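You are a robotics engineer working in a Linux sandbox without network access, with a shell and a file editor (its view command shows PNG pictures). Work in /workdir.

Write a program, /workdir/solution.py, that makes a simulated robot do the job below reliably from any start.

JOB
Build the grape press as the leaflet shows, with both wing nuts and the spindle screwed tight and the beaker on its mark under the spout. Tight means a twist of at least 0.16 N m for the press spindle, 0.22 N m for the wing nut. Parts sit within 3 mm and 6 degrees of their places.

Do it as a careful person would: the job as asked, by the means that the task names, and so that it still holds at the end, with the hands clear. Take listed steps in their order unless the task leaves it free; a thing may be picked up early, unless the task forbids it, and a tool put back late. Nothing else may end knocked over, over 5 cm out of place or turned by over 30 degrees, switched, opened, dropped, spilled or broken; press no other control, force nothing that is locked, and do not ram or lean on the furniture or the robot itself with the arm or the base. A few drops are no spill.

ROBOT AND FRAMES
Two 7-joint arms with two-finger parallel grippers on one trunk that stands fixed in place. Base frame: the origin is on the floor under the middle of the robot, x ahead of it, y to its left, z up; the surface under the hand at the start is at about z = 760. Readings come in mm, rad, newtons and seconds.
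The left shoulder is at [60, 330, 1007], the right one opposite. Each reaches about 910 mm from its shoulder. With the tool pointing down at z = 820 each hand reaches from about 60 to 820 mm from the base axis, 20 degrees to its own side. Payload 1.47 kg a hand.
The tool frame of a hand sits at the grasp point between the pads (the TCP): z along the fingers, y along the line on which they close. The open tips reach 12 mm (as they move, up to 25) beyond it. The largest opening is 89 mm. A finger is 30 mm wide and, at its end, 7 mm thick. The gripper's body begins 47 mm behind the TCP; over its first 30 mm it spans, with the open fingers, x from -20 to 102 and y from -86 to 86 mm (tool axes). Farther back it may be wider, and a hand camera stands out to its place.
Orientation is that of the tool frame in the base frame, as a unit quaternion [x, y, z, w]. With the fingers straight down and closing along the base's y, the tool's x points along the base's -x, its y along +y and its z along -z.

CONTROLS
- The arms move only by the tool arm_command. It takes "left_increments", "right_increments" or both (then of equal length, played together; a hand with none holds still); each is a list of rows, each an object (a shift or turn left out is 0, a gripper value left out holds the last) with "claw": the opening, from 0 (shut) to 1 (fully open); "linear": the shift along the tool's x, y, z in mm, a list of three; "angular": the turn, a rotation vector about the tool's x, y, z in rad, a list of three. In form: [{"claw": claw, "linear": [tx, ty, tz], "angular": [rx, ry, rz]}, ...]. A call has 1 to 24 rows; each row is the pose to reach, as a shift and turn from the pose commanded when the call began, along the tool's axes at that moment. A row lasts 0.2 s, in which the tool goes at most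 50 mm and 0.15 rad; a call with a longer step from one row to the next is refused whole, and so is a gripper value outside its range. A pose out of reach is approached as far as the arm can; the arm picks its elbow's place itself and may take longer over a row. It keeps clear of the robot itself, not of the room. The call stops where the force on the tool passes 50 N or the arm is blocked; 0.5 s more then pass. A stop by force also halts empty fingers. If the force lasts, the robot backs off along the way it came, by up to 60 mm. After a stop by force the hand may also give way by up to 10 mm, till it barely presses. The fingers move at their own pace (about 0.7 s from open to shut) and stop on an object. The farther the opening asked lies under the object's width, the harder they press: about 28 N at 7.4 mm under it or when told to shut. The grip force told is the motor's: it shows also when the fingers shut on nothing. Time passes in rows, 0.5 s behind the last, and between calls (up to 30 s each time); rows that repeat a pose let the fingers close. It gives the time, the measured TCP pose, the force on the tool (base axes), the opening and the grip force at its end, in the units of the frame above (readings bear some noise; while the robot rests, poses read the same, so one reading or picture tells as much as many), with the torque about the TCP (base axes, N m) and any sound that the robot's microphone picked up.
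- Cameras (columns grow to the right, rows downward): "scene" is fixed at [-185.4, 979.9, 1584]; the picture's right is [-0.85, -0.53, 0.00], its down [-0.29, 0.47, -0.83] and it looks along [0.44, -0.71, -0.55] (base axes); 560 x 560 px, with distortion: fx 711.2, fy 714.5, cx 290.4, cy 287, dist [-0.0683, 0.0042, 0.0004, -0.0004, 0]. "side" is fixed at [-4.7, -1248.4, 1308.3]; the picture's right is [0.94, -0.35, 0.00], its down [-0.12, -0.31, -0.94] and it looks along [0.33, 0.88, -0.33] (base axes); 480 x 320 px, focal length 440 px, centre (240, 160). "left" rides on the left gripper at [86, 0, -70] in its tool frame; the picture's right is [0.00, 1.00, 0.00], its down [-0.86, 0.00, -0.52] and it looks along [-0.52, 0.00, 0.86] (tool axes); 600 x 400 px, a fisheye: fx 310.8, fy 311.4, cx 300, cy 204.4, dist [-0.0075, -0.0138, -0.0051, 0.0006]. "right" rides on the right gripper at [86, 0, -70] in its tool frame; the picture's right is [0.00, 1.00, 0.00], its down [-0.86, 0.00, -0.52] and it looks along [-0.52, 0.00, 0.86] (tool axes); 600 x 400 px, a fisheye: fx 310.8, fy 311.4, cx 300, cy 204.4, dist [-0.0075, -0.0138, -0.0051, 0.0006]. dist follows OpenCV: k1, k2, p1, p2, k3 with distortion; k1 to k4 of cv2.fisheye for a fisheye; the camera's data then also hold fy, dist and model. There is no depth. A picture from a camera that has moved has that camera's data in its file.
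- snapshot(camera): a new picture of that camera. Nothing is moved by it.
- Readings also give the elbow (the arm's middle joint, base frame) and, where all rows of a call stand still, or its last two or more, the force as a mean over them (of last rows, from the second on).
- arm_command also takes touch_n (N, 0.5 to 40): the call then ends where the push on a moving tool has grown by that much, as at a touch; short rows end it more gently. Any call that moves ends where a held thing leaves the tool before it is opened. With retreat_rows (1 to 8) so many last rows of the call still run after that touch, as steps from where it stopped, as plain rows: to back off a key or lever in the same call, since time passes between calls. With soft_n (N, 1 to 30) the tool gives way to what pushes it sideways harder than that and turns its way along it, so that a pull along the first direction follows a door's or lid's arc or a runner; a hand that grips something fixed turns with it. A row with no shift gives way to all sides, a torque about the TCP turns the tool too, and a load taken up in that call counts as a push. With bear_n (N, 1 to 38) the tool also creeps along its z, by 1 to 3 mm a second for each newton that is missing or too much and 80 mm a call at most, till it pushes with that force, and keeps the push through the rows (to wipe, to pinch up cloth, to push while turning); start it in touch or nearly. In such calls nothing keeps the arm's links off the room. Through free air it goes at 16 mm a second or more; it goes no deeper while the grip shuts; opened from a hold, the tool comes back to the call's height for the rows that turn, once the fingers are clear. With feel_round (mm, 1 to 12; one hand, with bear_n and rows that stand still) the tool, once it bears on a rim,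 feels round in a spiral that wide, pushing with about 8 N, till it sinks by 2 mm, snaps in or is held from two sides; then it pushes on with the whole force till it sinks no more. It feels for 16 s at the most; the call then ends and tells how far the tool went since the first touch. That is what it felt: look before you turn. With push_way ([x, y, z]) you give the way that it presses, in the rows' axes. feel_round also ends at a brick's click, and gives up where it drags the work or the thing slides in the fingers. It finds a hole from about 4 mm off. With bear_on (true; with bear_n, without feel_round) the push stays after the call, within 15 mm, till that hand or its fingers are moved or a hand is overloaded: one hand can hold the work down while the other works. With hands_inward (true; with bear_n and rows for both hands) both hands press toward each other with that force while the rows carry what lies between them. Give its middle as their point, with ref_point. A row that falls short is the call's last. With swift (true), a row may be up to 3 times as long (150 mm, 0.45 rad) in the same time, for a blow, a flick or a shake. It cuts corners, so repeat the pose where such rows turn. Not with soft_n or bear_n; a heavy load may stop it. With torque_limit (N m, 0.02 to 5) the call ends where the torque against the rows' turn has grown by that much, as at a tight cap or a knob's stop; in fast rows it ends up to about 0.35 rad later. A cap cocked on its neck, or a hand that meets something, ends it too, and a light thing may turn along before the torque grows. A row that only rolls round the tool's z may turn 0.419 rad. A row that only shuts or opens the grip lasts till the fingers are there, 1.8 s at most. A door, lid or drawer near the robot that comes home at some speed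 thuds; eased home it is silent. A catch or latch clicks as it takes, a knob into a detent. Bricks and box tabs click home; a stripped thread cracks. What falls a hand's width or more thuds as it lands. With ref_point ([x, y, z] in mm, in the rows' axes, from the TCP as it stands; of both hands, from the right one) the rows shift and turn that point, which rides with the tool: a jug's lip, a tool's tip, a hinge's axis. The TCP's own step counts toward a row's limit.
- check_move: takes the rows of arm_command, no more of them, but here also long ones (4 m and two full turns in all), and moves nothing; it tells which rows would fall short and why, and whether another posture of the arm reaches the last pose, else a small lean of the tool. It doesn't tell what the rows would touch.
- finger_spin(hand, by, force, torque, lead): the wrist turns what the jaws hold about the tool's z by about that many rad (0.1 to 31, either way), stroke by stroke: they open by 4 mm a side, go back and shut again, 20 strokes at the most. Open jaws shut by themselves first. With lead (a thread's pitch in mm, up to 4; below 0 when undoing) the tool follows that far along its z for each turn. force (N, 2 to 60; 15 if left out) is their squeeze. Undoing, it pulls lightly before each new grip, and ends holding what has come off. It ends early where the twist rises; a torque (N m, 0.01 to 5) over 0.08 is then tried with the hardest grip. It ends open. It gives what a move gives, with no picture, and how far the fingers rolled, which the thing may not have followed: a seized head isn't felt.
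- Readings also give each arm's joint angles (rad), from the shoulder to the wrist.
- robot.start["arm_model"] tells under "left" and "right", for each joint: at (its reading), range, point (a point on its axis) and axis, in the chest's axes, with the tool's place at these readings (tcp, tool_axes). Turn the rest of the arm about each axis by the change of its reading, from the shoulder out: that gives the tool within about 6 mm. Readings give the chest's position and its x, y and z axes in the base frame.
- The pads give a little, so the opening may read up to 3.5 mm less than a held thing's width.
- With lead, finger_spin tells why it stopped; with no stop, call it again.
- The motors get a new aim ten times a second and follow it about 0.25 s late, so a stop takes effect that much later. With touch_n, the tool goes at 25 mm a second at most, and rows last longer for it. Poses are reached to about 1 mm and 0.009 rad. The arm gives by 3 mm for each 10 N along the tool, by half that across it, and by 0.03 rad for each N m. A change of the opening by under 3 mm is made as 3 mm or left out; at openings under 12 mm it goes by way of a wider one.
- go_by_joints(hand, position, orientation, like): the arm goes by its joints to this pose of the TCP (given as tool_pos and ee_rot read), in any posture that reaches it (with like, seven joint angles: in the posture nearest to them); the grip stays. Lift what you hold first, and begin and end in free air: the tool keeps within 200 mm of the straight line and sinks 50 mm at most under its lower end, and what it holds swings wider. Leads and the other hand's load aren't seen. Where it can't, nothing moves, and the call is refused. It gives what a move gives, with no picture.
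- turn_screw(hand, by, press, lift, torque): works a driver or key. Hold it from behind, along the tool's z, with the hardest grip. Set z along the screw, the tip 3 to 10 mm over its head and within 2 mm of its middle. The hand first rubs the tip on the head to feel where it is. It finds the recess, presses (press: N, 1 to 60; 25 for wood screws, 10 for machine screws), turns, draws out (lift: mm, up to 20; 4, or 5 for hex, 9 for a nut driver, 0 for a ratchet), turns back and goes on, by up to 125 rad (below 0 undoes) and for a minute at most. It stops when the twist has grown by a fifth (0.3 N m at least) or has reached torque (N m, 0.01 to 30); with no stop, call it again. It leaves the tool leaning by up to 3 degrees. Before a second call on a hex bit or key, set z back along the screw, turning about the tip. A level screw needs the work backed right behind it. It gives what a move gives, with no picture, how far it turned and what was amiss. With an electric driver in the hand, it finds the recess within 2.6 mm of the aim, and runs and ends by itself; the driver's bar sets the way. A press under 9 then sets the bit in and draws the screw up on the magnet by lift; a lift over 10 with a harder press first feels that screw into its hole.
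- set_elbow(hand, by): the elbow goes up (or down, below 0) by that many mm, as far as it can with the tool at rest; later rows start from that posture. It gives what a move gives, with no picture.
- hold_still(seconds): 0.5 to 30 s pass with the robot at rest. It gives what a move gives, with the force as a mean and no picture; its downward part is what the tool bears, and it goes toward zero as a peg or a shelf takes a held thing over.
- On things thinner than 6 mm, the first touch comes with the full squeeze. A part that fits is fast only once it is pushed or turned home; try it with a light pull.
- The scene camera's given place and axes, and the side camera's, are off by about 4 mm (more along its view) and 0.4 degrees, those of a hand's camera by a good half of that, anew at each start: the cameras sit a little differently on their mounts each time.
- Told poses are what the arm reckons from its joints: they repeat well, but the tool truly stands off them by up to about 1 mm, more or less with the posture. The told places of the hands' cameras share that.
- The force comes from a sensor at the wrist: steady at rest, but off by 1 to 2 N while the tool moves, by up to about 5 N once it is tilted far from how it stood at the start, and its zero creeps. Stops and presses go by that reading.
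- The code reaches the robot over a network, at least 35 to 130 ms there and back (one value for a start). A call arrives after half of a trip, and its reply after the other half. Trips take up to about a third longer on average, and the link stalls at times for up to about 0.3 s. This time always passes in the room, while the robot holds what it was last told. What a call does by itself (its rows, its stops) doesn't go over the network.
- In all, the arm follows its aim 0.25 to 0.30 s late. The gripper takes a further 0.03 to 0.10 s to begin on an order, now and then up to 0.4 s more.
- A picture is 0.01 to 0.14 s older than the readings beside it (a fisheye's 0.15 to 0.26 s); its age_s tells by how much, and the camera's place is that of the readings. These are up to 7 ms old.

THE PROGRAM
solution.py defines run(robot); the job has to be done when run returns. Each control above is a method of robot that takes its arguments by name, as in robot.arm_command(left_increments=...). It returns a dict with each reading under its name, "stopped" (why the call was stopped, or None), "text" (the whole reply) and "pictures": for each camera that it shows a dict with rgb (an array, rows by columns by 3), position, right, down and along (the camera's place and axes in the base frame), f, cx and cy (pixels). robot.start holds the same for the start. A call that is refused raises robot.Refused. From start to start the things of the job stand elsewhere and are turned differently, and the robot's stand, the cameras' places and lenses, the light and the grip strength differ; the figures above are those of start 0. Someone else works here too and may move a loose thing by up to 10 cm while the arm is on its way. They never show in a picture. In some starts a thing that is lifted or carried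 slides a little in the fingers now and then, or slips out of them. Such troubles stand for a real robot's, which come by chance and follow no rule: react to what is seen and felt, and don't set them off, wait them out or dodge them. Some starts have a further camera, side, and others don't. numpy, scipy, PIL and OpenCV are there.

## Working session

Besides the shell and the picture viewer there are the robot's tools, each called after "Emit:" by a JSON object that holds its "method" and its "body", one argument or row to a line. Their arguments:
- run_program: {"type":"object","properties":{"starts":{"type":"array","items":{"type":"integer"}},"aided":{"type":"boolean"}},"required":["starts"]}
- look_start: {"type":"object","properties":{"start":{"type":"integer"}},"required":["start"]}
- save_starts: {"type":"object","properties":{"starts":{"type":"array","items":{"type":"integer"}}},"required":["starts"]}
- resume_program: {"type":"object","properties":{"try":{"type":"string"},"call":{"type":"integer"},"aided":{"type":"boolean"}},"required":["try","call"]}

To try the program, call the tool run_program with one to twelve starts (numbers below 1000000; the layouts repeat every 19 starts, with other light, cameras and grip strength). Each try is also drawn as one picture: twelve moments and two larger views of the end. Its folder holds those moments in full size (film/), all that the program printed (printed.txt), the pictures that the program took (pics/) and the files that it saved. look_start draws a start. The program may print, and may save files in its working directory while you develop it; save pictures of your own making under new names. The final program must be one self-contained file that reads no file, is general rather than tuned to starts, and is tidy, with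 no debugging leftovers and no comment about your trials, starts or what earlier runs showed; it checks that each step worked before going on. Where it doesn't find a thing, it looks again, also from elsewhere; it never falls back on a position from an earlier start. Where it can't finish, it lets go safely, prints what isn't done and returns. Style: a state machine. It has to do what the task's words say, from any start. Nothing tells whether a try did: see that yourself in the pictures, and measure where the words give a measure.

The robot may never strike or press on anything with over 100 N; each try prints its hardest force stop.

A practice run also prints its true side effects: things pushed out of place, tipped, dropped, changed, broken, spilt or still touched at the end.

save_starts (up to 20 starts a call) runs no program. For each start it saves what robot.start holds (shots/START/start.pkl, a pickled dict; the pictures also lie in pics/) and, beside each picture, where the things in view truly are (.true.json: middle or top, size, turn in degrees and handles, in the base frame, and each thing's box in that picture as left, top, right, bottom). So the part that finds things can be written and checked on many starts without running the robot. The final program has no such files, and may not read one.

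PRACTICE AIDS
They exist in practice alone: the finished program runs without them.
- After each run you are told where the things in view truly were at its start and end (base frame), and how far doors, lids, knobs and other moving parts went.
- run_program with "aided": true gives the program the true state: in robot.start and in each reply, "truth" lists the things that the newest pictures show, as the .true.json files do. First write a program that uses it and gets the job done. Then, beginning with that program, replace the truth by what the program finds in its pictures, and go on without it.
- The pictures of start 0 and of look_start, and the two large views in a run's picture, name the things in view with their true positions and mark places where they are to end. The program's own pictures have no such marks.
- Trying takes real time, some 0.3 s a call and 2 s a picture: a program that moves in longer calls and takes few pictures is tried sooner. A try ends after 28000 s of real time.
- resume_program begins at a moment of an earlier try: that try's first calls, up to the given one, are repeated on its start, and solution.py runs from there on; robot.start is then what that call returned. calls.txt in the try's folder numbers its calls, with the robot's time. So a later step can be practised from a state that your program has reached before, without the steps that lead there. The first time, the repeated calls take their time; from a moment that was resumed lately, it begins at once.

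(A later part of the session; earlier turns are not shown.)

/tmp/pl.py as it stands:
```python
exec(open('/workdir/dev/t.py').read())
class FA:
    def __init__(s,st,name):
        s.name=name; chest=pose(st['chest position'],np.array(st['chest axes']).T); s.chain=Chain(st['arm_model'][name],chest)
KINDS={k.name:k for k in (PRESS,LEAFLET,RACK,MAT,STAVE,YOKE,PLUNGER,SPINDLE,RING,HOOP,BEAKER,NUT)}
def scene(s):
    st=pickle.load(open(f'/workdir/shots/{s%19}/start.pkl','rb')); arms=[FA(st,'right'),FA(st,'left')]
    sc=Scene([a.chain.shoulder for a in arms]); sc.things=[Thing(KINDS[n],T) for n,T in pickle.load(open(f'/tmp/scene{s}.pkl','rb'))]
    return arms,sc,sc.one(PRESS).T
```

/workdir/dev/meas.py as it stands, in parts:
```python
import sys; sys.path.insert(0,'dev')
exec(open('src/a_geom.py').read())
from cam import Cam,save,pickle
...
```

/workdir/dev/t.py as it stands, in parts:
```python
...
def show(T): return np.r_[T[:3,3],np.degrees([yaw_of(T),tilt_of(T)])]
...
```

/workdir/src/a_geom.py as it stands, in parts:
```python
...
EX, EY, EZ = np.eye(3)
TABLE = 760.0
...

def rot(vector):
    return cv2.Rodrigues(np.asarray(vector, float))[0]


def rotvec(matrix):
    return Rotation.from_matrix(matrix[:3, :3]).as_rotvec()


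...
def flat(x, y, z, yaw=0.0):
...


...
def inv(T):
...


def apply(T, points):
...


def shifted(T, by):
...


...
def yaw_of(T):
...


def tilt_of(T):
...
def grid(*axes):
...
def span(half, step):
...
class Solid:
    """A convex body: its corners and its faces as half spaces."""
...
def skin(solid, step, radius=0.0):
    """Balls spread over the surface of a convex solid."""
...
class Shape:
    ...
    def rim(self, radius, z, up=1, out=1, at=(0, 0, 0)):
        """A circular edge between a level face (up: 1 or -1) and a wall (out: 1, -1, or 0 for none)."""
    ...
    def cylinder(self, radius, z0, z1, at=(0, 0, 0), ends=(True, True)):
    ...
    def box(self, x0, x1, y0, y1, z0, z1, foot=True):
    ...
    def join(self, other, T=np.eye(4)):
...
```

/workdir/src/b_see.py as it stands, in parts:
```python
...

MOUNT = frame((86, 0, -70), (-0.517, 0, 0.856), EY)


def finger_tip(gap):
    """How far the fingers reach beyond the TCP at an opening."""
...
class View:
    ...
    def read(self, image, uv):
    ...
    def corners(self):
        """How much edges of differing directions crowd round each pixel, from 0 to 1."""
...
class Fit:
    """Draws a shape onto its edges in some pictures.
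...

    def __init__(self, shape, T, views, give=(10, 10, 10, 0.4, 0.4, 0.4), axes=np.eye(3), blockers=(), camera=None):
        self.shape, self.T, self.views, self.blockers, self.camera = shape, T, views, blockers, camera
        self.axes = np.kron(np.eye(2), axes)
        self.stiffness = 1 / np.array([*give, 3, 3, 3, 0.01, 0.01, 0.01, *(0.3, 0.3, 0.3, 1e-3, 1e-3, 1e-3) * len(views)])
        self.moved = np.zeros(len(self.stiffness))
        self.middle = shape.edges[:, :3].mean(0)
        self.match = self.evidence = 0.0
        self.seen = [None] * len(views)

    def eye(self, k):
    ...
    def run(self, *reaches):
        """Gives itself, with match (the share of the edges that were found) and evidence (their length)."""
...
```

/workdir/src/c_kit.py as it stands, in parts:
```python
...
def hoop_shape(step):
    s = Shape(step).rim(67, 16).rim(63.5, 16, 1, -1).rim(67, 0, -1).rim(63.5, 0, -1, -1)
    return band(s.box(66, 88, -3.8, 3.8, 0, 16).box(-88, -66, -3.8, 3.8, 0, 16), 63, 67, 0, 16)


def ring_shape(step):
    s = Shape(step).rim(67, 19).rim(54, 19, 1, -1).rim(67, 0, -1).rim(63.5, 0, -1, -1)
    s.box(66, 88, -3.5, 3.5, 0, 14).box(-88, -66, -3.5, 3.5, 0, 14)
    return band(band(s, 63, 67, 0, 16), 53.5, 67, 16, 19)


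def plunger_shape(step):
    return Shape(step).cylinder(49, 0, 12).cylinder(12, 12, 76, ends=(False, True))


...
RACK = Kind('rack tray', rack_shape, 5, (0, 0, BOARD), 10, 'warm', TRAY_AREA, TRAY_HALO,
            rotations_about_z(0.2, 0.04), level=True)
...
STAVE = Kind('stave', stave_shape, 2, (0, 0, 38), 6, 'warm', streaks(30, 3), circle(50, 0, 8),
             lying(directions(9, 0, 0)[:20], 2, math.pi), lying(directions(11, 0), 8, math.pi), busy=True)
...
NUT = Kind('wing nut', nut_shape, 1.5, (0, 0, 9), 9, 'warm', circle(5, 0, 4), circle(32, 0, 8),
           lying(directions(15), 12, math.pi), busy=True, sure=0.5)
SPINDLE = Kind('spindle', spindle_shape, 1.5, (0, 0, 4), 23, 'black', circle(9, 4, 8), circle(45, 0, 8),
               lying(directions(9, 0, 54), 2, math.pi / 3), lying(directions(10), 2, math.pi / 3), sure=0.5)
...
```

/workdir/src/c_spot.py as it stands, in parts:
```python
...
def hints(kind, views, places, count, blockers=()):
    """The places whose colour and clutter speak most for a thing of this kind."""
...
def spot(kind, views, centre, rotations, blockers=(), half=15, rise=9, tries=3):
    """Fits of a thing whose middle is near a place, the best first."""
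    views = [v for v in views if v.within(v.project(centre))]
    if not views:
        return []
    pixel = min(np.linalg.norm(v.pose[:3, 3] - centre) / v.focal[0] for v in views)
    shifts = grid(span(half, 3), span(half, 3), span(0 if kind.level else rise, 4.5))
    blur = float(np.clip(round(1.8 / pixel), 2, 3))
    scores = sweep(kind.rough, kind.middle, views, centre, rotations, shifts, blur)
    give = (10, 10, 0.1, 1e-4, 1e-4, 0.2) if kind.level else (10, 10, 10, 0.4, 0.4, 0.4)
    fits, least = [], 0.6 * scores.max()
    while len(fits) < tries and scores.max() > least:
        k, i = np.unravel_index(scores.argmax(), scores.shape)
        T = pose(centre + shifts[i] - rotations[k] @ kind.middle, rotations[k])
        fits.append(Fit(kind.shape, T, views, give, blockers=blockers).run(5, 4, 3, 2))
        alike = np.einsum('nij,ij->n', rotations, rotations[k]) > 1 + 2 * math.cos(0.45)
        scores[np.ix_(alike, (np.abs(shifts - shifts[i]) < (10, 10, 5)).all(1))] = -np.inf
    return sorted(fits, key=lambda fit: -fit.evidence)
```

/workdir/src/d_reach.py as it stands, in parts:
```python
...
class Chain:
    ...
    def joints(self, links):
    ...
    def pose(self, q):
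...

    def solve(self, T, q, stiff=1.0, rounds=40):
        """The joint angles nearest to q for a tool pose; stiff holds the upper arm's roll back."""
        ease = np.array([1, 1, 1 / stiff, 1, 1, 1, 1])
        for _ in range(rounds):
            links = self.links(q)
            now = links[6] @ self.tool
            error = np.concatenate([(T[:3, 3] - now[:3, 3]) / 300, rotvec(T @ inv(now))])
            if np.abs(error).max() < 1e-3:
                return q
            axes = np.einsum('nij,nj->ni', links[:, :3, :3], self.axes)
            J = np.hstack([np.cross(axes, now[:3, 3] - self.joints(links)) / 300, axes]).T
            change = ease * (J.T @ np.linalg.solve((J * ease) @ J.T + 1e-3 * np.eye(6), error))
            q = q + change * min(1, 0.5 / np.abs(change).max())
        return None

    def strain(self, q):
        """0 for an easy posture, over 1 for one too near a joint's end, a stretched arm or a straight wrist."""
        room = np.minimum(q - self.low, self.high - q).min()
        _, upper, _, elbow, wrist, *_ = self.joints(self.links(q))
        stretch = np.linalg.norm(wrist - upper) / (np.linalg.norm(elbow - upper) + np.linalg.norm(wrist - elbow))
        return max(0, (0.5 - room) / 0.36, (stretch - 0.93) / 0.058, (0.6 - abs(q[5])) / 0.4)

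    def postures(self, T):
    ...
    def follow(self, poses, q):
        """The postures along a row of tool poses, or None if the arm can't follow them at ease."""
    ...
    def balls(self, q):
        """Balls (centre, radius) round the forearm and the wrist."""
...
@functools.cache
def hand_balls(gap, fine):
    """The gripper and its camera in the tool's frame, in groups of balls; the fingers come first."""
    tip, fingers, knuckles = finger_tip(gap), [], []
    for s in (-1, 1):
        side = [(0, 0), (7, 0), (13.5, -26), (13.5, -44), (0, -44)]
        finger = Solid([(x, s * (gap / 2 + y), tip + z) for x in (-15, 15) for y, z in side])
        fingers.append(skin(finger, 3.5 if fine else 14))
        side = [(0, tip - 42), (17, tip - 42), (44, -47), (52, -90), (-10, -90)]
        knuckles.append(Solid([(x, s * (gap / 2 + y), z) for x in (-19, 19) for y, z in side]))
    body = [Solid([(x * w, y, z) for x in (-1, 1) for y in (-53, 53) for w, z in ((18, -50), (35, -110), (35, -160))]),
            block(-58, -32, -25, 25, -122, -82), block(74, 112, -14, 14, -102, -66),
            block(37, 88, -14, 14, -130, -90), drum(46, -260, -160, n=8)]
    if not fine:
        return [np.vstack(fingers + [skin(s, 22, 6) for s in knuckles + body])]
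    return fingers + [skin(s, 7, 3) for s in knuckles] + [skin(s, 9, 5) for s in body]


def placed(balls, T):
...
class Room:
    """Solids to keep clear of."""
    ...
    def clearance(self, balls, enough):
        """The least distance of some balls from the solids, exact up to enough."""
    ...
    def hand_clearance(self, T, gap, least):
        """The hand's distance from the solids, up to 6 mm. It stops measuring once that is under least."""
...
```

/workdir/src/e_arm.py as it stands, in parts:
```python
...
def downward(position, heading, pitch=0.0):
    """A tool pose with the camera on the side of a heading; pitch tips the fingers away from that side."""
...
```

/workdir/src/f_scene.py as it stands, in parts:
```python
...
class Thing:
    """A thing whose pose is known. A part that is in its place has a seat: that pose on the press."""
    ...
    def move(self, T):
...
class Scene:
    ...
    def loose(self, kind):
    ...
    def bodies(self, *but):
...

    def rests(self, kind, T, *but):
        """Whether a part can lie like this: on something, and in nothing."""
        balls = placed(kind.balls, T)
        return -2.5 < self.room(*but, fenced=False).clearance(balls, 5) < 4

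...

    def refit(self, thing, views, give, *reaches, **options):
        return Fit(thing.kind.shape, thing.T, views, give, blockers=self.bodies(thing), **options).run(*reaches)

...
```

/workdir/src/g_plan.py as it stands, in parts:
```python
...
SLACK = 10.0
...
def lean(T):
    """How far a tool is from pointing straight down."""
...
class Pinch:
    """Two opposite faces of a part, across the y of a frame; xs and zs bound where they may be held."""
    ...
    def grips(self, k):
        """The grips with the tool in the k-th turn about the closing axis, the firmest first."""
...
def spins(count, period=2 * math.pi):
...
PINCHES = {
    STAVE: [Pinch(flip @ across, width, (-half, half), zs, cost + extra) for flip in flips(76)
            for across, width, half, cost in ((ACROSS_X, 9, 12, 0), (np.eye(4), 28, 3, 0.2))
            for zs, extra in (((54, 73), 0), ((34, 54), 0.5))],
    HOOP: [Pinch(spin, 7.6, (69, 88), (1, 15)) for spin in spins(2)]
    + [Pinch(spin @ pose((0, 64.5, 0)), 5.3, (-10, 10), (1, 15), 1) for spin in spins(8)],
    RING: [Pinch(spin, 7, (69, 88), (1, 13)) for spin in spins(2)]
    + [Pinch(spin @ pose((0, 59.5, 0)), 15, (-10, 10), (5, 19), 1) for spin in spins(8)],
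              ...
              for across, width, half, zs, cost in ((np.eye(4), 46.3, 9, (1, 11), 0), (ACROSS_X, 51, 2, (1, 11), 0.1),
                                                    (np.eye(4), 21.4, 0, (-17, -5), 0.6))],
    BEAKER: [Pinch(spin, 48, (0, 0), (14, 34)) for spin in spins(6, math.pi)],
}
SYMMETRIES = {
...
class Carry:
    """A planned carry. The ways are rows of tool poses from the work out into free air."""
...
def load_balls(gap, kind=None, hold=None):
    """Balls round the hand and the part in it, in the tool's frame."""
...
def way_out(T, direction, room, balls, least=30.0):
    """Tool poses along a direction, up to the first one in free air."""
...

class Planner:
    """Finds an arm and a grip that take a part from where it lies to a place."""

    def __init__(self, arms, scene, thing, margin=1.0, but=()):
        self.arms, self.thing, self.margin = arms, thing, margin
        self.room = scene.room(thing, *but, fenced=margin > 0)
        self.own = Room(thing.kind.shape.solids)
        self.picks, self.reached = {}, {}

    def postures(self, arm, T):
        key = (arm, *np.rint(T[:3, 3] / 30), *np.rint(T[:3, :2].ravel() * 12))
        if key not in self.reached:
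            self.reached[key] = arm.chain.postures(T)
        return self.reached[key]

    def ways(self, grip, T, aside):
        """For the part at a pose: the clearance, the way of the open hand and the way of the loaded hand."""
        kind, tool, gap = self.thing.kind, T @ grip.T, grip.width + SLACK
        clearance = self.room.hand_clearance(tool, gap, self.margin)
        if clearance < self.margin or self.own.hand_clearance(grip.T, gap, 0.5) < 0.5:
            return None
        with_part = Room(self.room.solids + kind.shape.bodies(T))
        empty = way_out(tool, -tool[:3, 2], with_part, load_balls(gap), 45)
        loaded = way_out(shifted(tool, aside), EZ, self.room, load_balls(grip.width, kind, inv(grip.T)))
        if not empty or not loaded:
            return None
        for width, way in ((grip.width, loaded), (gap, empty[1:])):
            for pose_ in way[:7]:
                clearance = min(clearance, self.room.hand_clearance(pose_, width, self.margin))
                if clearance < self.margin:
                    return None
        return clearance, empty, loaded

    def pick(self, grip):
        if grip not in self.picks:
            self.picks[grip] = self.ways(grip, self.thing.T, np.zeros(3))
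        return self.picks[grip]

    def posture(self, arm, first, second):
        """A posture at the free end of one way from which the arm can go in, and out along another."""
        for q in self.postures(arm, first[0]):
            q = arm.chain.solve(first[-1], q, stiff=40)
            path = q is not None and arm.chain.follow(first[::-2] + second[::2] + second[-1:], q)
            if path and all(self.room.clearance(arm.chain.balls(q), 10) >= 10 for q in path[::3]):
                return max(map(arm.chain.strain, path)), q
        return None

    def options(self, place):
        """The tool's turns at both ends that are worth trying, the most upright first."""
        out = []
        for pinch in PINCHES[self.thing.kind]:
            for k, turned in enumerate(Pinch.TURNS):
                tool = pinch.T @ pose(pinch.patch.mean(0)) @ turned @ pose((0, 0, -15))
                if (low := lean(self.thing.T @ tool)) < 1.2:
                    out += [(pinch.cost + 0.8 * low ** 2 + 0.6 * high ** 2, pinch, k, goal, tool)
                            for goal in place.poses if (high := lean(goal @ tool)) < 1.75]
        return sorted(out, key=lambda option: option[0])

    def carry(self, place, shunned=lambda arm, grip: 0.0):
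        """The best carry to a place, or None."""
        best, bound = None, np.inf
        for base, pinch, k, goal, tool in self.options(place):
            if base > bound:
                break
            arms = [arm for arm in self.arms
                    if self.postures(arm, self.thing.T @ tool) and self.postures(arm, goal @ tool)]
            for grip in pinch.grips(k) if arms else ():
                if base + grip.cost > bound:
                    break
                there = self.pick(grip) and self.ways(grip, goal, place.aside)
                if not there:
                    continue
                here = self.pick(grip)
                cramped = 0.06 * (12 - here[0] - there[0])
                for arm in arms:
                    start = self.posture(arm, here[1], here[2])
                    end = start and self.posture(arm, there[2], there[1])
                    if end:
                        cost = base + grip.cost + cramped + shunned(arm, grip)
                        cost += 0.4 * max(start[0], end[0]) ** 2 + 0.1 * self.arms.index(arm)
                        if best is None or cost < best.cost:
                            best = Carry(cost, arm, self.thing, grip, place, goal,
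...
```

```bash
cd /workdir; python3 - <<'EOF'
s=open('src/c_kit.py').read()
s=s.replace(".cylinder(49, 0, 12).cylinder(12, 12, 76, ends",".cylinder(48.5, 0, 13).cylinder(12, 13, 75.5, ends")
s=s.replace("s.box(66, 88, -3.8, 3.8, 0, 16).box(-88, -66, -3.8, 3.8, 0, 16)","s.box(66, 87.5, -3.5, 3.5, 0, 16).box(-87.5, -66, -3.5, 3.5, 0, 16)")
s=s.replace("s.box(66, 88, -3.5, 3.5, 0, 14).box(-88, -66, -3.5, 3.5, 0, 14)","s.box(66, 87.5, -3.5, 3.5, 0, 14).box(-87.5, -66, -3.5, 3.5, 0, 14)")
s=s.replace(".rim(54, 19, 1, -1)",".rim(53.5, 19, 1, -1)")
open('src/c_kit.py','w').write(s)
s=open('src/g_plan.py').read()
s=s.replace("Pinch(spin, 7.6,","Pinch(spin, 7,")
open('src/g_plan.py','w').write(s)
s=open('src/f_scene.py').read()
i=s.index('    def rests('); j=s.index('    def refit(')
s=s[:i]+'''    def settled(self, kind, fit, room):
        """A part's fit, set level on the ground if the pictures allow that; None if it floats or sinks in."""
        if tilt_of(fit.T) < 0.15:
            T = flat(*apply(fit.T, kind.middle)[:2], 0, yaw_of(fit.T))
            T[2, 3] = np.percentile(room.ground(apply(T, kind.corners * 0.8)[:, :2]), 80) - kind.corners[:, 2].min()
            if abs(T[2, 3] - fit.T[2, 3]) < 12:
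                level = Fit(kind.shape, T, fit.views, LEVEL, blockers=fit.blockers).run(5, 4, 3, 2)
                if level.match > fit.match - 0.13:
                    return level
        return fit if abs(room.clearance(placed(kind.balls, fit.T), 9) - 0.5) < 3 + kind.radius / 50 else None

    def search(self, kind, views, centre, half, wanted=1, unusual=False, count=5):
        """Looks for things of a kind in the square round a place. Notes and gives those that it finds."""
        step, blockers, room = (12 if kind.level else 5), self.bodies(), self.room(fenced=False)
        xy = centre[:2] + grid(span(half, step), span(half, step))
        ground = np.full(len(xy), TABLE) if kind.level else room.ground(xy)
        fits, found = [], []
        for place in hints(kind, views, np.column_stack([xy, ground + kind.height]), count, blockers):
            fits += spot(kind, views, place, kind.unusual if unusual else kind.usual, blockers,
                         half=42 if kind.level else 15, rise=18 if unusual else 9, tries=1 if kind.level else 3)
        for fit in sorted(fits, key=lambda fit: -fit.evidence):
            centre = apply(fit.T, kind.middle)
            new = all(np.linalg.norm(centre - other.centre) > 12 for other in self.loose(kind))
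            if len(found) < wanted and new and fit.match > kind.sure:
                if fit := fit if kind.level else self.settled(kind, fit, room):
                    found.append(Thing(kind, fit.T))
                    self.things.append(found[-1])
        return found

'''+s[j:]
open('src/f_scene.py','w').write(s)
s=open('src/c_spot.py').read()
s=s.replace("give = (10, 10, 0.1, 1e-4, 1e-4, 0.2) if kind.level else (10, 10, 10, 0.4, 0.4, 0.4)\n    fits,","give = LEVEL if kind.level else LOOSE\n    fits,")
open('src/c_spot.py','w').write(s)
s=open('src/b_see.py').read()
s=s.replace("give=(10, 10, 10, 0.4, 0.4, 0.4),","give=LOOSE,").replace("(-0.517, 0, 0.856), EY)\n","(-0.517, 0, 0.856), EY)\nLOOSE = (10, 10, 10, 0.4, 0.4, 0.4)\nLEVEL = (10, 10, 0.1, 1e-4, 1e-4, 0.2)\n")
open('src/b_see.py','w').write(s)
EOF
OPENBLAS_NUM_THREADS=1 timeout -s INT 200 python3 -u /tmp/p1.py 0 15 2>&1 | tail -30
```

```text
0 press [413.59 -24.87  -0.06  -7.32   0.04] staves 10 nuts 2 5.8 9.1s
    stave r w9 c0.11/0.09 0>0 0.1s | stave r w9 c0.26/0.09 0>0 0.3s | stave r w9 c0.26/0.09 0>0 0.6s | stave r w9 c0.40/0.16 15>15 1.3s | stave r w9 c0.40/0.16 15>15 1.0s | stave r w9 c0.37/0.26 0>0 0.7s | stave r w9 c0.39/0.15 15>15 2.9s | stave r w9 c0.41/0.15 15>15 1.9s | stave r w9 c0.44/0.26 15>15 1.5s | stave r w9 c0.50/0.10 15>15 1.2s |  hoop r w7 c0.95/0.66 15>15 1.8s |  ring r w7 c0.53/0.35 0>0 0.4s | unger l w24 c0.17/0.07 0>0 0.2s | yoke r w30 c0.37/0.13 0>0 0.4s | g nut r w40 c2.02/0.25 4>90 2.8s | wing nut FAIL 1.0s | indle l w46 c0.94/0.18 24>45 4.1s | eaker r w48 c0.37/0.16 15>15 27.3s
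15 press [ 554.41 -117.22   -0.18    8.06    0.06] staves 10 nuts 2 6.0 10.2s
Traceback (most recent call last):
  File "/tmp/p1.py", line 22, in <module>
    c=Planner(arms,sc,th).carry(step.place(P))
  File "/workdir/src/g_plan.py", line 182, in carry
    there = self.pick(grip) and self.ways(grip, goal, place.aside)
                                ~~~~~~~~~^^^^^^^^^^^^^^^^^^^^^^^^^
  File "/workdir/src/g_plan.py", line 131, in ways
    clearance = self.room.hand_clearance(tool, gap, self.margin)
  File "/workdir/src/d_reach.py", line 144, in hand_clearance
    clearance = self.clearance(placed(balls, T), clearance)
  File "/workdir/src/d_reach.py", line 127, in clearance
    enough = min(enough, (self.solids[k].distance(points[close]) - balls[close, 3]).min())
                         ~~~~~~~~~~~~~~~~~~~~~~~~~~~~~~~~~~~~~~~~~~~~~~~~~~~~~~~~~~~~~~^^
KeyboardInterrupt
```

```bash
cd /workdir; python3 - <<'EOF'
s=open('src/a_geom.py').read()
s=s.replace('''    return Rotation.from_matrix(matrix[:3, :3]).as_rotvec()
''','''    m = matrix
    axis = np.array([m[2, 1] - m[1, 2], m[0, 2] - m[2, 0], m[1, 0] - m[0, 1]]) / 2
    sine, cosine = math.sqrt(axis @ axis), (m[0, 0] + m[1, 1] + m[2, 2] - 1) / 2
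    if cosine < -0.99:
        return Rotation.from_matrix(m[:3, :3]).as_rotvec()
    return axis * math.atan2(sine, cosine) / (sine + 1e-15)
''')
s=s.replace('''def rot(vector):''','''def cross(a, b):
    return a[..., [1, 2, 0]] * b[..., [2, 0, 1]] - a[..., [2, 0, 1]] * b[..., [1, 2, 0]]


def rot(vector):''')
open('src/a_geom.py','w').write(s)
s=open('src/d_reach.py').read()
s=s.replace("J = np.hstack([np.cross(axes,","J = np.hstack([cross(axes,")
s=s.replace("def solve(self, T, q, stiff=1.0, rounds=40):","def solve(self, T, q, stiff=1.0, rounds=24):")
open('src/d_reach.py','w').write(s)
s=open('src/g_plan.py').read()
i=s.index('class Planner:')
s=s[:i]+'''class Planner:
    """Finds an arm and a grip that take a part from where it lies to a place."""

    def __init__(self, arms, scene, thing, margin=1.0, but=()):
        self.arms, self.thing, self.margin = arms, thing, margin
        self.room = scene.room(thing, *but, fenced=margin > 0)
        self.own = Room(thing.kind.shape.solids)
        self.measured, self.reached = {}, {}

    @staticmethod
    def bearing(T):
        return tuple(np.rint(T[:3, :2].ravel() * 40))

    def postures(self, arm, T):
        key = (arm, *np.rint(T[:3, 3] / 40), self.bearing(T))
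        if key not in self.reached:
            self.reached[key] = arm.chain.postures(T)
        return self.reached[key]

    def clearance(self, room, tool, gap):
        """The hand's clearance. A pose too near one that was found cramped needs no measuring."""
        earlier = self.measured.setdefault((room, gap, self.bearing(tool)), [])
        for position, clearance in earlier:
            far = math.dist(position, tool[:3, 3])
            if far < 0.3 or clearance + far < self.margin:
                return clearance
        earlier.append((tuple(tool[:3, 3]), room.hand_clearance(tool, gap, self.margin)))
        return earlier[-1][1]

    def elbow_room(self, grip, goal):
        """The hand's clearance at both ends together, or None if it doesn't fit in."""
        total, gap = 0.0, grip.width + SLACK
        for T in (self.thing.T, goal):
            clearance = self.clearance(self.room, T @ grip.T, gap)
            if clearance < self.margin:
                return None
            total += clearance
        return total if self.clearance(self.own, grip.T, gap) >= self.margin else None

    def ways(self, grip, T, aside):
        """For the part at a pose: the ways out of the open hand and of the loaded hand, or None."""
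        kind, tool, gap = self.thing.kind, T @ grip.T, grip.width + SLACK
        empty = way_out(tool, -tool[:3, 2], Room(self.room.solids + kind.shape.bodies(T)), load_balls(gap), 45)
        loaded = way_out(shifted(tool, aside), EZ, self.room, load_balls(grip.width, kind, inv(grip.T)))
        if empty and loaded and all(self.clearance(self.room, step, width) >= self.margin - 0.7
                                    for width, way in ((grip.width, loaded), (gap, empty)) for step in way[:7]):
            return empty, loaded
        return None

    def posture(self, arm, first, second):
        """The strain and the posture with which an arm goes in along one way and out along another."""
        for q in self.postures(arm, first[0]):
            q = arm.chain.solve(first[-1], q, stiff=40)
            path = q is not None and arm.chain.follow([first[-1], first[0], second[-1]], q)
            if path and all(self.room.clearance(arm.chain.balls(q), 10) >= 10 for q in path):
                return max(map(arm.chain.strain, path)), q
        return None

    def options(self, place):
        """The tool's turns at both ends that are worth trying, the most upright first."""
        out = []
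        for pinch in PINCHES[self.thing.kind]:
            for k, turned in enumerate(Pinch.TURNS):
                tool = pinch.T @ turned
                if (low := lean(self.thing.T @ tool)) < 1.2:
                    out += [(pinch.cost + 0.7 * low ** 2 + 0.6 * high ** 2, pinch, k, goal)
                            for goal in place.poses if (high := lean(goal @ tool)) < 1.75]
        return sorted(out, key=lambda option: option[0])

    def carries(self, grip, place, goal, cost):
        """The carries with one grip, one for each arm that can do it."""
        arms = [arm for arm in self.arms if all(self.postures(arm, T @ grip.T) for T in (self.thing.T, goal))]
        here = arms and self.ways(grip, self.thing.T, np.zeros(3))
        there = here and self.ways(grip, goal, place.aside)
        for arm in arms if there else ():
            start = self.posture(arm, *here)
            end = start and self.posture(arm, *there[::-1])
            if end:
                yield Carry(cost + 0.4 * max(start[0], end[0]) ** 2 + 0.1 * self.arms.index(arm), arm, self.thing,
                            grip, place, goal, (*here, *there[::-1]), (start[1], end[1]))

    def carry(self, place):
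        """The best carry to a place, or None."""
        found, bound = [], np.inf
        for base, pinch, k, goal in self.options(place):
            if base > bound or len(found) > 12:
                break
            fitting = []
            for grip in pinch.grips(k):
                if base + grip.cost > bound or len(fitting) > 8:
                    break
                if (room := self.elbow_room(grip, goal)) is not None:
                    fitting.append((base + grip.cost + 0.05 * (12 - room), grip))
            for cost, grip in sorted(fitting, key=lambda pair: pair[0])[:3]:
                if cost < bound and (carries := list(self.carries(grip, place, goal, cost))):
                    found += carries
                    bound = min(carry.cost for carry in found) - 0.08
                    break
        return min(found, key=lambda carry: carry.cost, default=None)
'''
open('src/g_plan.py','w').write(s)
EOF
cat > /tmp/p3.py <<'EOF'
exec(open('/tmp/pl.py').read())
for s in map(int,sys.argv[1:]):
    arms,sc,P=scene(s); out=[]
    for step in STEPS:
        t=time.time(); c=None
        for th in sorted(sc.loose(step.kind),key=lambda t:np.linalg.norm(t.centre-P[:3,3]))[:2]:
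            c=Planner(arms,sc,th).carry(step.place(P))
            if c: break
        if not c: out.append(f'{step.kind.name} FAIL{len(sc.loose(step.kind))} {time.time()-t:.1f}s'); continue
        out.append(f'{step.kind.name[-4:]} {c.arm.name[0]} w{c.grip.width:.0f} c{c.cost:.2f}/{c.grip.cost:.2f} {np.degrees(lean(th.T@c.grip.T)):.0f}>{np.degrees(lean(c.goal@c.grip.T)):.0f} {time.time()-t:.1f}s' if step.kind is not STAVE else f'{c.arm.name[0]}{c.cost:.1f}/{time.time()-t:.1f}s')
        th.move(c.goal); th.seat=step.seat
    print(s,' | '.join(out))
EOF
sed -i '/^    out=\[\]/,$d' /tmp/p1.py
(OPENBLAS_NUM_THREADS=1 timeout 500 python3 -u /tmp/p1.py 1 2 3 4 5 6 7 8 9 10 11 12 13 14 16 17 18 > /tmp/p1.out 2>&1 &) ; OPENBLAS_NUM_THREADS=1 timeout -s INT 200 python3 -u /tmp/p3.py 0 15 2>&1 | tail -30
```

```text
0 r0.1/0.1s | r0.1/0.1s | r0.2/0.1s | r0.3/0.3s | r0.3/0.2s | r0.3/0.2s | r0.3/0.5s | r0.3/0.4s | r0.4/0.5s | r0.3/0.2s | hoop l w7 c0.89/0.43 0>0 0.5s | ring r w7 c0.65/0.51 0>0 0.2s | nger l w24 c0.17/0.07 0>0 0.5s | yoke r w30 c0.28/0.23 0>0 0.2s | wing nut FAIL2 1.6s | wing nut FAIL2 1.5s | ndle l w46 c0.84/0.18 24>45 0.5s | aker r w48 c0.52/0.16 15>15 3.7s
15 r0.1/0.0s | r0.1/0.0s | r0.1/0.1s | r0.3/0.3s | r0.3/0.2s | r0.4/0.1s | r0.3/0.2s | r0.1/0.1s | r0.3/0.3s | l0.3/0.1s | hoop r w7 c0.80/0.43 0>0 0.2s | ring r w7 c0.65/0.51 0>0 0.1s | nger l w24 c0.49/0.07 0>0 0.3s | yoke r w30 c0.25/0.23 0>0 0.0s |  nut r w40 c0.04/0.04 0>0 0.1s | wing nut FAIL1 0.4s | spindle FAIL1 1.5s | aker r w48 c0.26/0.07 12>30 1.2s
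```

```bash
cd /workdir; cat >> /tmp/pl.py <<'EOF'
def upto(sc,P,kind):
    for step in STEPS:
        if step.kind is kind: return step
        th=sc.one(step.kind)
        if th: th.move(P@step.seat); th.seat=step.seat
def why(arms,sc,th,place,n=25):
    pl=Planner(arms,sc,th); seen={}
    for base,pinch,k,goal in pl.options(place):
        key=(PINCHES[th.kind].index(pinch),k); r=seen.setdefault(key,dict(low=round(np.degrees(lean(th.T@pinch.T@Pinch.TURNS[k]))),high=round(np.degrees(lean(goal@pinch.T@Pinch.TURNS[k]))),best=-99,pick=0,own=0,goal=0,ikp=set(),ikg=set(),ways=0,post=0))
        for g in pinch.grips(k):
            gap=g.width+SLACK; c=pl.clearance(pl.room,th.T@g.T,gap); r['best']=round(max(r['best'],c),1)
            if c<1: continue
            r['pick']+=1
            if pl.clearance(pl.own,g.T,gap)<1: continue
            r['own']+=1
            if pl.clearance(pl.room,goal@g.T,gap)<1: continue
            r['goal']+=1
            r['ikp']|={a.name[0] for a in arms if pl.postures(a,th.T@g.T)}; r['ikg']|={a.name[0] for a in arms if pl.postures(a,goal@g.T)}
            if r['ways']<3:
                h=pl.ways(g,th.T,np.zeros(3)); t=pl.ways(g,goal,place.aside); r['w']=(bool(h),bool(t)); r['ways']+=bool(h and t)
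                if h and t: r['p']=[(bool(pl.posture(a,*h)),bool(pl.posture(a,*t[::-1]))) for a in arms]
            break
    for k,r in list(seen.items())[:n]: print(k,r)
EOF
cat > /tmp/p4.py <<'EOF'
exec(open('/tmp/pl.py').read())
arms,sc,P=scene(0); step=upto(sc,P,NUT)
for th in sc.loose(NUT)[:1]: print(show(th.T),th.T[:3,:3].T); why(arms,sc,th,step.place(P),14)
arms,sc,P=scene(15); step=upto(sc,P,SPINDLE)
for th in sc.loose(SPINDLE): print(show(th.T),th.T[:3,:3].T,apply(inv(sc.one(RACK).T),th.T[:3,3])); why(arms,sc,th,step.place(P),16)
EOF
OPENBLAS_NUM_THREADS=1 timeout -s INT 200 python3 -u /tmp/p4.py 2>&1 | tail -40; cat /tmp/p1.out
```

```text
[ 386.04 -441.96  779.28  -88.59   93.93] [[ 0.02 -1.    0.01]
 [-0.07  0.01  1.  ]
 [-1.   -0.03 -0.07]]
(0, 30) {'low': 49, 'high': 45, 'best': 0.8, 'pick': 0, 'own': 0, 'goal': 0, 'ikp': set(), 'ikg': set(), 'ways': 0, 'post': 0}
(0, 31) {'low': 49, 'high': 45, 'best': 3.0, 'pick': 15, 'own': 15, 'goal': 11, 'ikp': {'r'}, 'ikg': {'l', 'r'}, 'ways': 0, 'post': 0, 'w': (False, True)}
(0, 32) {'low': 34, 'high': 60, 'best': 2.3, 'pick': 18, 'own': 18, 'goal': 12, 'ikp': set(), 'ikg': {'l', 'r'}, 'ways': 3, 'post': 0, 'w': (True, True), 'p': [(False, False), (False, True)]}
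(0, 33) {'low': 34, 'high': 60, 'best': 2.7, 'pick': 21, 'own': 21, 'goal': 11, 'ikp': set(), 'ikg': {'l', 'r'}, 'ways': 3, 'post': 0, 'w': (True, True), 'p': [(False, False), (False, True)]}
(0, 28) {'low': 64, 'high': 30, 'best': 0.3, 'pick': 0, 'own': 0, 'goal': 0, 'ikp': set(), 'ikg': set(), 'ways': 0, 'post': 0}
(0, 29) {'low': 64, 'high': 30, 'best': 1.4, 'pick': 12, 'own': 12, 'goal': 12, 'ikp': set(), 'ikg': {'l', 'r'}, 'ways': 0, 'post': 0, 'w': (False, True)}
(0, 34) {'low': 19, 'high': 75, 'best': 4.5, 'pick': 20, 'own': 20, 'goal': 11, 'ikp': set(), 'ikg': {'l', 'r'}, 'ways': 0, 'post': 0, 'w': (False, True)}
(0, 35) {'low': 19, 'high': 75, 'best': 4.5, 'pick': 32, 'own': 32, 'goal': 9, 'ikp': set(), 'ikg': {'l', 'r'}, 'ways': 0, 'post': 0, 'w': (False, True)}
(0, 36) {'low': 4, 'high': 90, 'best': 4.4, 'pick': 82, 'own': 82, 'goal': 7, 'ikp': {'r'}, 'ikg': {'l', 'r'}, 'ways': 0, 'post': 0, 'w': (False, True)}
(0, 37) {'low': 4, 'high': 90, 'best': 4.4, 'pick': 82, 'own': 82, 'goal': 7, 'ikp': {'r'}, 'ikg': {'l', 'r'}, 'ways': 0, 'post': 0, 'w': (False, True)}
(2, 0) {'low': 4, 'high': 90, 'best': 5.0, 'pick': 168, 'own': 168, 'goal': 0, 'ikp': set(), 'ikg': set(), 'ways': 0, 'post': 0}
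(2, 1) {'low': 4, 'high': 90, 'best': 5.0, 'pick': 168, 'own': 168, 'goal': 0, 'ikp': set(), 'ikg': set(), 'ways': 0, 'post': 0}
(2, 46) {'low': 15, 'high': 90, 'best': 6.0, 'pick': 324, 'own': 324, 'goal': 0, 'ikp': set(), 'ikg': set(), 'ways': 0, 'post': 0}
(2, 47) {'low': 15, 'high': 90, 'best': 6.0, 'pick': 324, 'own': 324, 'goal': 0, 'ikp': set(), 'ikg': set(), 'ways': 0, 'post': 0}
[589.58  67.1  794.81 -91.35  68.92] [[-0.02 -0.89  0.46]
 [ 0.41  0.41  0.81]
 [-0.91  0.21  0.36]] [  87.51 -103.76  794.85]
(3, 28) {'low': 39, 'high': 30, 'best': 0.6, 'pick': 0, 'own': 0, 'goal': 0, 'ikp': set(), 'ikg': set(), 'ways': 0, 'post': 0}
(3, 29) {'low': 39, 'high': 30, 'best': -7.5, 'pick': 0, 'own': 0, 'goal': 0, 'ikp': set(), 'ikg': set(), 'ways': 0, 'post': 0}
(3, 30) {'low': 24, 'high': 45, 'best': -7.8, 'pick': 0, 'own': 0, 'goal': 0, 'ikp': set(), 'ikg': set(), 'ways': 0, 'post': 0}
(3, 31) {'low': 24, 'high': 45, 'best': -7.6, 'pick': 0, 'own': 0, 'goal': 0, 'ikp': set(), 'ikg': set(), 'ways': 0, 'post': 0}
(3, 26) {'low': 54, 'high': 15, 'best': -0.0, 'pick': 0, 'own': 0, 'goal': 0, 'ikp': set(), 'ikg': set(), 'ways': 0, 'post': 0}
(3, 27) {'low': 54, 'high': 15, 'best': -7.1, 'pick': 0, 'own': 0, 'goal': 0, 'ikp': set(), 'ikg': set(), 'ways': 0, 'post': 0}
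(3, 32) {'low': 9, 'high': 60, 'best': -7.4, 'pick': 0, 'own': 0, 'goal': 0, 'ikp': set(), 'ikg': set(), 'ways': 0, 'post': 0}
(3, 33) {'low': 9, 'high': 60, 'best': -4.9, 'pick': 0, 'own': 0, 'goal': 0, 'ikp': set(), 'ikg': set(), 'ways': 0, 'post': 0}
(1, 28) {'low': 44, 'high': 30, 'best': -4.9, 'pick': 0, 'own': 0, 'goal': 0, 'ikp': set(), 'ikg': set(), 'ways': 0, 'post': 0}
(1, 29) {'low': 44, 'high': 30, 'best': -5.0, 'pick': 0, 'own': 0, 'goal': 0, 'ikp': set(), 'ikg': set(), 'ways': 0, 'post': 0}
(7, 20) {'low': 44, 'high': 30, 'best': 0.7, 'pick': 0, 'own': 0, 'goal': 0, 'ikp': set(), 'ikg': set(), 'ways': 0, 'post': 0}
(7, 21) {'low': 44, 'high': 30, 'best': 0.7, 'pick': 0, 'own': 0, 'goal': 0, 'ikp': set(), 'ikg': set(), 'ways': 0, 'post': 0}
(1, 30) {'low': 34, 'high': 45, 'best': -3.9, 'pick': 0, 'own': 0, 'goal': 0, 'ikp': set(), 'ikg': set(), 'ways': 0, 'post': 0}
(1, 31) {'low': 34, 'high': 45, 'best': -3.9, 'pick': 0, 'own': 0, 'goal': 0, 'ikp': set(), 'ikg': set(), 'ways': 0, 'post': 0}
(7, 18) {'low': 35, 'high': 45, 'best': 0.2, 'pick': 0, 'own': 0, 'goal': 0, 'ikp': set(), 'ikg': set(), 'ways': 0, 'post': 0}
(7, 19) {'low': 35, 'high': 45, 'best': 0.9, 'pick': 0, 'own': 0, 'goal': 0, 'ikp': set(), 'ikg': set(), 'ways': 0, 'post': 0}
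1 press [ 495.4  -125.04   -0.12    3.      0.05] staves 10 nuts 2 6.3 10.5s
  no beaker
2 press [447.87 -77.04   0.07  -3.96   0.04] staves 10 nuts 2 6.1 10.1s
```

```bash
cd /workdir; cat /tmp/p1.out; cat > /tmp/k1.py <<'EOF'
exec(open('/tmp/pl.py').read())
arms,sc,P=scene(0); c=arms[0].chain; print(c.low,c.high,c.points,c.axes)
def sig(q):
    links=c.links(q); now=links[6]@c.tool
    axes=np.einsum('nij,nj->ni',links[:,:3,:3],c.axes); J=np.hstack([cross(axes,now[:3,3]-c.joints(links))/300,axes]).T
    return np.linalg.svd(J,compute_uv=False)[-1]
for r,z,p in [(150,800,0),(220,800,0),(300,800,0),(450,800,0),(600,800,0),(700,800,0),(720,800,0),(620,1050,0),(655,1050,0),(350,790,-.3),(350,790,-.6),(350,790,-.85),(350,790,-1.1),(550,790,-.6),(550,790,-.9),(550,790,-1.1),(550,970,-1.1),(550,970,-1.5)]:
    T=downward((60+r,-330,z),0,p); o=[]
    for j3 in (0,0.7):
        q=c.solve(T,np.array([-j3,0,j3,1.4,0,0.8,0.]),stiff=40,rounds=60); o.append((np.round(q,2),round(sig(q),3),round(c.strain(q),2)) if q is not None else None)
    print(r,z,p,*o)
EOF
OPENBLAS_NUM_THREADS=1 python3 /tmp/k1.py
```

```text
1 press [ 495.4  -125.04   -0.12    3.      0.05] staves 10 nuts 2 6.3 10.5s
  no beaker
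2 press [447.87 -77.04   0.07  -3.96   0.04] staves 10 nuts 2 6.1 10.1s
  no beaker
3 press [ 431.63 -133.02    0.02   -0.74    0.1 ] staves 10 nuts 2 6.1 8.8s
[-3.05 -2.02 -3.05 -0.05 -3.05 -1.66 -3.05] [3.05 2.06 3.05 3.16 3.05 3.11 3.05] [[  59.93 -329.91 1006.9 ]
 [  59.93 -329.91 1006.9 ]
 [ 105.94 -297.32 1294.4 ]
 [ 144.55 -263.23 1284.4 ]
 [ 404.59  -37.38 1353.2 ]
 [ 404.59  -37.38 1353.2 ]
 [ 462.     12.61 1256.3 ]] [[ 0.    0.    1.  ]
 [-0.58  0.82  0.  ]
 [ 0.16  0.11  0.98]
 [-0.66  0.75  0.02]
 [ 0.75  0.66 -0.03]
 [-0.66  0.75 -0.  ]
 [ 0.   -0.   -1.  ]]
150 800 0 (array([-0.  , -1.25,  0.  ,  3.34, -0.  ,  1.06, -0.  ]), 0.13, 1.89) (array([-0.25, -1.32,  0.69,  3.31,  0.72,  1.19, -0.37]), 0.135, 1.8)
220 800 0 (array([-0.  , -0.59,  0.  ,  3.11, -0.  ,  0.62, -0.  ]), 0.319, 1.24) (array([-0.5 , -0.68,  0.71,  3.07,  0.66,  0.74, -0.43]), 0.284, 1.15)
300 800 0 (array([-0.  , -0.23,  0.  ,  2.84, -0.  ,  0.53, -0.  ]), 0.36, 0.51) (array([-0.64, -0.29,  0.72,  2.83,  0.36,  0.56, -0.26]), 0.276, 0.48)
450 800 0 (array([ 0.  ,  0.21,  0.  ,  2.31, -0.  ,  0.61, -0.  ]), 0.384, 0) (array([-0.72,  0.28,  0.71,  2.31, -0.31,  0.64,  0.23]), 0.321, 0)
600 800 0 (array([ 0.  ,  0.63,  0.  ,  1.66, -0.  ,  0.85, -0.  ]), 0.347, 0) (array([-0.56,  0.77,  0.7 ,  1.63, -0.58,  0.96,  0.35]), 0.338, 0)
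700 800 0 (array([ 0.  ,  1.03, -0.  ,  0.94, -0.  ,  1.16, -0.  ]), 0.171, 0.58) (array([-0.31,  1.14,  0.69,  0.91, -0.66,  1.27,  0.24]), 0.17, 0.65)
720 800 0 (array([ 0.  ,  1.21, -0.  ,  0.62, -0.  ,  1.31, -0.  ]), 0.072, 1.11) (array([-0.19,  1.3 ,  0.69,  0.57, -0.67,  1.39,  0.17]), 0.065, 1.14)
620 1050 0 (array([ 0.  ,  0.56, -0.  ,  1.04, -0.  ,  1.55, -0.  ]), 0.198, 0.35) (array([-0.4 ,  0.65,  0.7 ,  1.02, -0.4 ,  1.6 ,  0.19]), 0.183, 0.38)
655 1050 0 (array([ 0.  ,  0.86, -0.  ,  0.53, -0.  ,  1.75, -0.  ]), 0.044, 1.17) (array([-0.18,  0.92,  0.7 ,  0.5 , -0.56,  1.81,  0.14]), 0.035, 1.19)
350 790 -0.3 (array([ 0.  , -0.1 , -0.  ,  2.92,  0.  ,  0.02, -0.  ]), 0.077, 1.44) (array([-0.56, -0.11,  0.71,  2.89,  0.6 ,  0.05, -0.43]), 0.093, 1.38)
350 790 -0.6 (array([ 0.  ,  0.08, -0.  ,  3.08, -0.  , -0.62,  0.  ]), 0.187, 1.16) (array([-0.42,  0.09,  0.44,  3.08,  0.07, -0.62, -0.07]), 0.162, 1.16)
350 790 -0.85 (array([ 0.  ,  0.49, -0.  ,  3.07, -0.  , -1.28,  0.  ]), 0.234, 1.15) (array([-0.78, -0.15,  0.84,  2.89,  3.08,  0.5 , -2.97]), 0.197, 1.47)
350 790 -1.1 (array([ 0.  ,  0.92, -0.  ,  2.95, -0.  , -1.83,  0.  ]), 0.304, 1.86) (array([-0.85, -0.03,  0.86,  3.04,  3.15,  0.98, -3.12]), 0.188, 1.64)
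550 790 -0.6 (array([-0.  ,  0.42,  0.  ,  2.4 , -0.  , -0.28,  0.  ]), 0.182, 0.79) (array([-0.43,  0.53,  0.65,  2.26,  1.06, -0.39, -1.09]), 0.111, 0.53)
550 790 -0.9 (array([ 0.  ,  0.6 , -0.  ,  2.47, -0.  , -0.83,  0.  ]), 0.318, 0) (array([-0.58,  0.73,  0.69,  2.45,  0.31, -0.88, -0.57]), 0.342, 0)
550 790 -1.1 (array([ 0.  ,  0.77, -0.  ,  2.44, -0.  , -1.17,  0.  ]), 0.393, 0.02) (array([-0.61,  0.93,  0.66,  2.43,  0.1 , -1.19, -0.57]), 0.403, 0.08)
550 970 -1.1 (array([-0.  ,  0.1 , -0.  ,  2.61, -0.  , -0.67,  0.  ]), 0.2, 0) (array([-0.6 ,  0.13,  0.64,  2.61,  0.11, -0.67, -0.13]), 0.185, 0)
550 970 -1.5 (array([ 0.  ,  0.48, -0.  ,  2.55, -0.  , -1.38,  0.  ]), 0.402, 0.62) (array([-0.54,  0.56,  0.6 ,  2.55,  0.  , -1.38, -0.31]), 0.38, 0.62)
```

```bash
cd /workdir; python3 - <<'EOF'
s=open('src/d_reach.py').read()
s=s.replace('''    def solve(self, T, q,''','''    def jacobian(self, links):
        axes = np.einsum('nij,nj->ni', links[:, :3, :3], self.axes)
        return np.hstack([cross(axes, (links[6] @ self.tool)[:3, 3] - self.joints(links)) / 300, axes]).T

    def solve(self, T, q,''')
s=s.replace('''            axes = np.einsum('nij,nj->ni', links[:, :3, :3], self.axes)
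            J = np.hstack([cross(axes, now[:3, 3] - self.joints(links)) / 300, axes]).T
''','''            J = self.jacobian(links)
''')
i=s.index('    def strain('); j=s.index('    def postures(')
s=s[:i]+'''    def strain(self, q):
        """0 for an easy posture, over 1 for one too near a joint's end, a stretched arm or a straight wrist."""
        room = np.minimum(q - self.low, self.high - q).min()
        agility = np.linalg.svd(self.jacobian(self.links(q)), compute_uv=False)[-1]
        return max(0, (0.45 - room) / 0.35, (0.24 - agility) / 0.15)

'''+s[j:]
s=s.replace('''def hand_balls(gap, fine):
    """The gripper and its camera in the tool's frame, in groups of balls; the fingers come first."""
    tip, fingers, knuckles = finger_tip(gap), [], []
    for s in (-1, 1):
        side = [(0, 0), (7, 0), (13.5, -26), (13.5, -44), (0, -44)]
        finger = Solid([(x, s * (gap / 2 + y), tip + z) for x in (-15, 15) for y, z in side])
        fingers.append(skin(finger, 3.5 if fine else 14))''','''def hand_balls(gap, fine):
    """The gripper and its camera in the tool's frame, in groups of balls; the fingers come first."""
    tip, fingers, knuckles = finger_tip(gap), [], []
    for s in (-1, 1):
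        side = [(0, 0), (7, 0), (13.5, -26), (13.5, -44), (0, -44)]
        finger = Solid([(x, s * (gap / 2 + y), tip + z) for x in (-15, 15) for y, z in side])
        fingers.append(skin(finger, 3.5 if fine else 14))''')
open('src/d_reach.py','w').write(s)
s=open('src/g_plan.py').read()
i=s.index('    def elbow_room('); j=s.index('    def ways(')
s=s[:i]+'''    def elbow_room(self, grip, goal):
        """The hand's clearance at both ends together, or None if it doesn't fit in, open or shut."""
        least = [6.0, 6.0]
        for gap, (end, T) in itertools.product((grip.width + SLACK, grip.width), enumerate((self.thing.T, goal))):
            least[end] = min(least[end], self.clearance(self.room, T @ grip.T, gap))
            if least[end] < self.margin:
                return None
        return sum(least) if self.clearance(self.own, grip.T, grip.width + SLACK) >= self.margin else None

'''+s[j:]
s=s.replace('''                                                    (np.eye(4), 21.4, 0, (-17, -5), 0.6))],''','''                                                    (np.eye(4), 21.4, 0, (-17, -5), 0.6))]
    + [Pinch(spin, 9.5, (0, 0), (-45, -25), 1) for spin in spins(6, math.pi)]
    + [Pinch(spin @ pose((0, 0, 6), rot(EX * math.pi / 2)), 12, (-8, 8), (13, 23), 0.7) for spin in spins(12)],''')
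open('src/g_plan.py','w').write(s)
s=open('src/f_scene.py').read()
s=s.replace("< 3 + kind.radius / 50 else None","< 6 else None")
open('src/f_scene.py','w').write(s)
EOF
sleep 200; cat /tmp/p1.out
```

```text
1 press [ 495.4  -125.04   -0.12    3.      0.05] staves 10 nuts 2 6.3 10.5s
  no beaker
2 press [447.87 -77.04   0.07  -3.96   0.04] staves 10 nuts 2 6.1 10.1s
  no beaker
3 press [ 431.63 -133.02    0.02   -0.74    0.1 ] staves 10 nuts 2 6.1 8.8s
4 press [ 503.92 -170.32    0.02   -0.15    0.02] staves 10 nuts 2 6.5 9.6s
  no beaker
5 press [ 518.52 -131.89    0.14   -1.75    0.07] staves 10 nuts 2 6.4 10.4s
  no spindle
6 press [516.11 -53.12   0.03  -0.79   0.04] staves 10 nuts 2 5.6 9.8s
7 press [481.63 -27.1    0.1    3.37   0.03] staves 10 nuts 2 6.2 9.7s
8 press [ 541.54 -180.69   -0.03   -3.98    0.04] staves 10 nuts 2 5.1 9.3s
9 press [453.78 -70.54   0.01  -0.1    0.06] staves 10 nuts 2 5.4 9.2s
10 press [ 476.42 -162.75   -0.05    0.72    0.04] staves 10 nuts 2 5.2 9.4s
11 press [ 554.21 -120.39   -0.23   -0.17    0.01] staves 10 nuts 2 6.3 8.7s
  no beaker
12 press [ 509.19 -204.73    0.11   -1.91    0.03] staves 10 nuts 2 5.7 9.8s
13 press [ 450.84 -118.73   -0.15    0.      0.04] staves 10 nuts 2 5.9 9.7s
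  no spindle
14 press [444.83 -78.38  -0.11   3.13   0.05] staves 10 nuts 2 4.8 9.4s
16 press [447.75 -21.05  -0.11   3.15   0.02] staves 10 nuts 2 5.7 9.3s
17 press [ 592.03 -111.93   -0.09    0.2     0.07] staves 10 nuts 2 6.0 9.4s
  no beaker
18 press [ 492.24 -236.13   -0.02   -1.43    0.09] staves 10 nuts 2 6.1 9.1s
```

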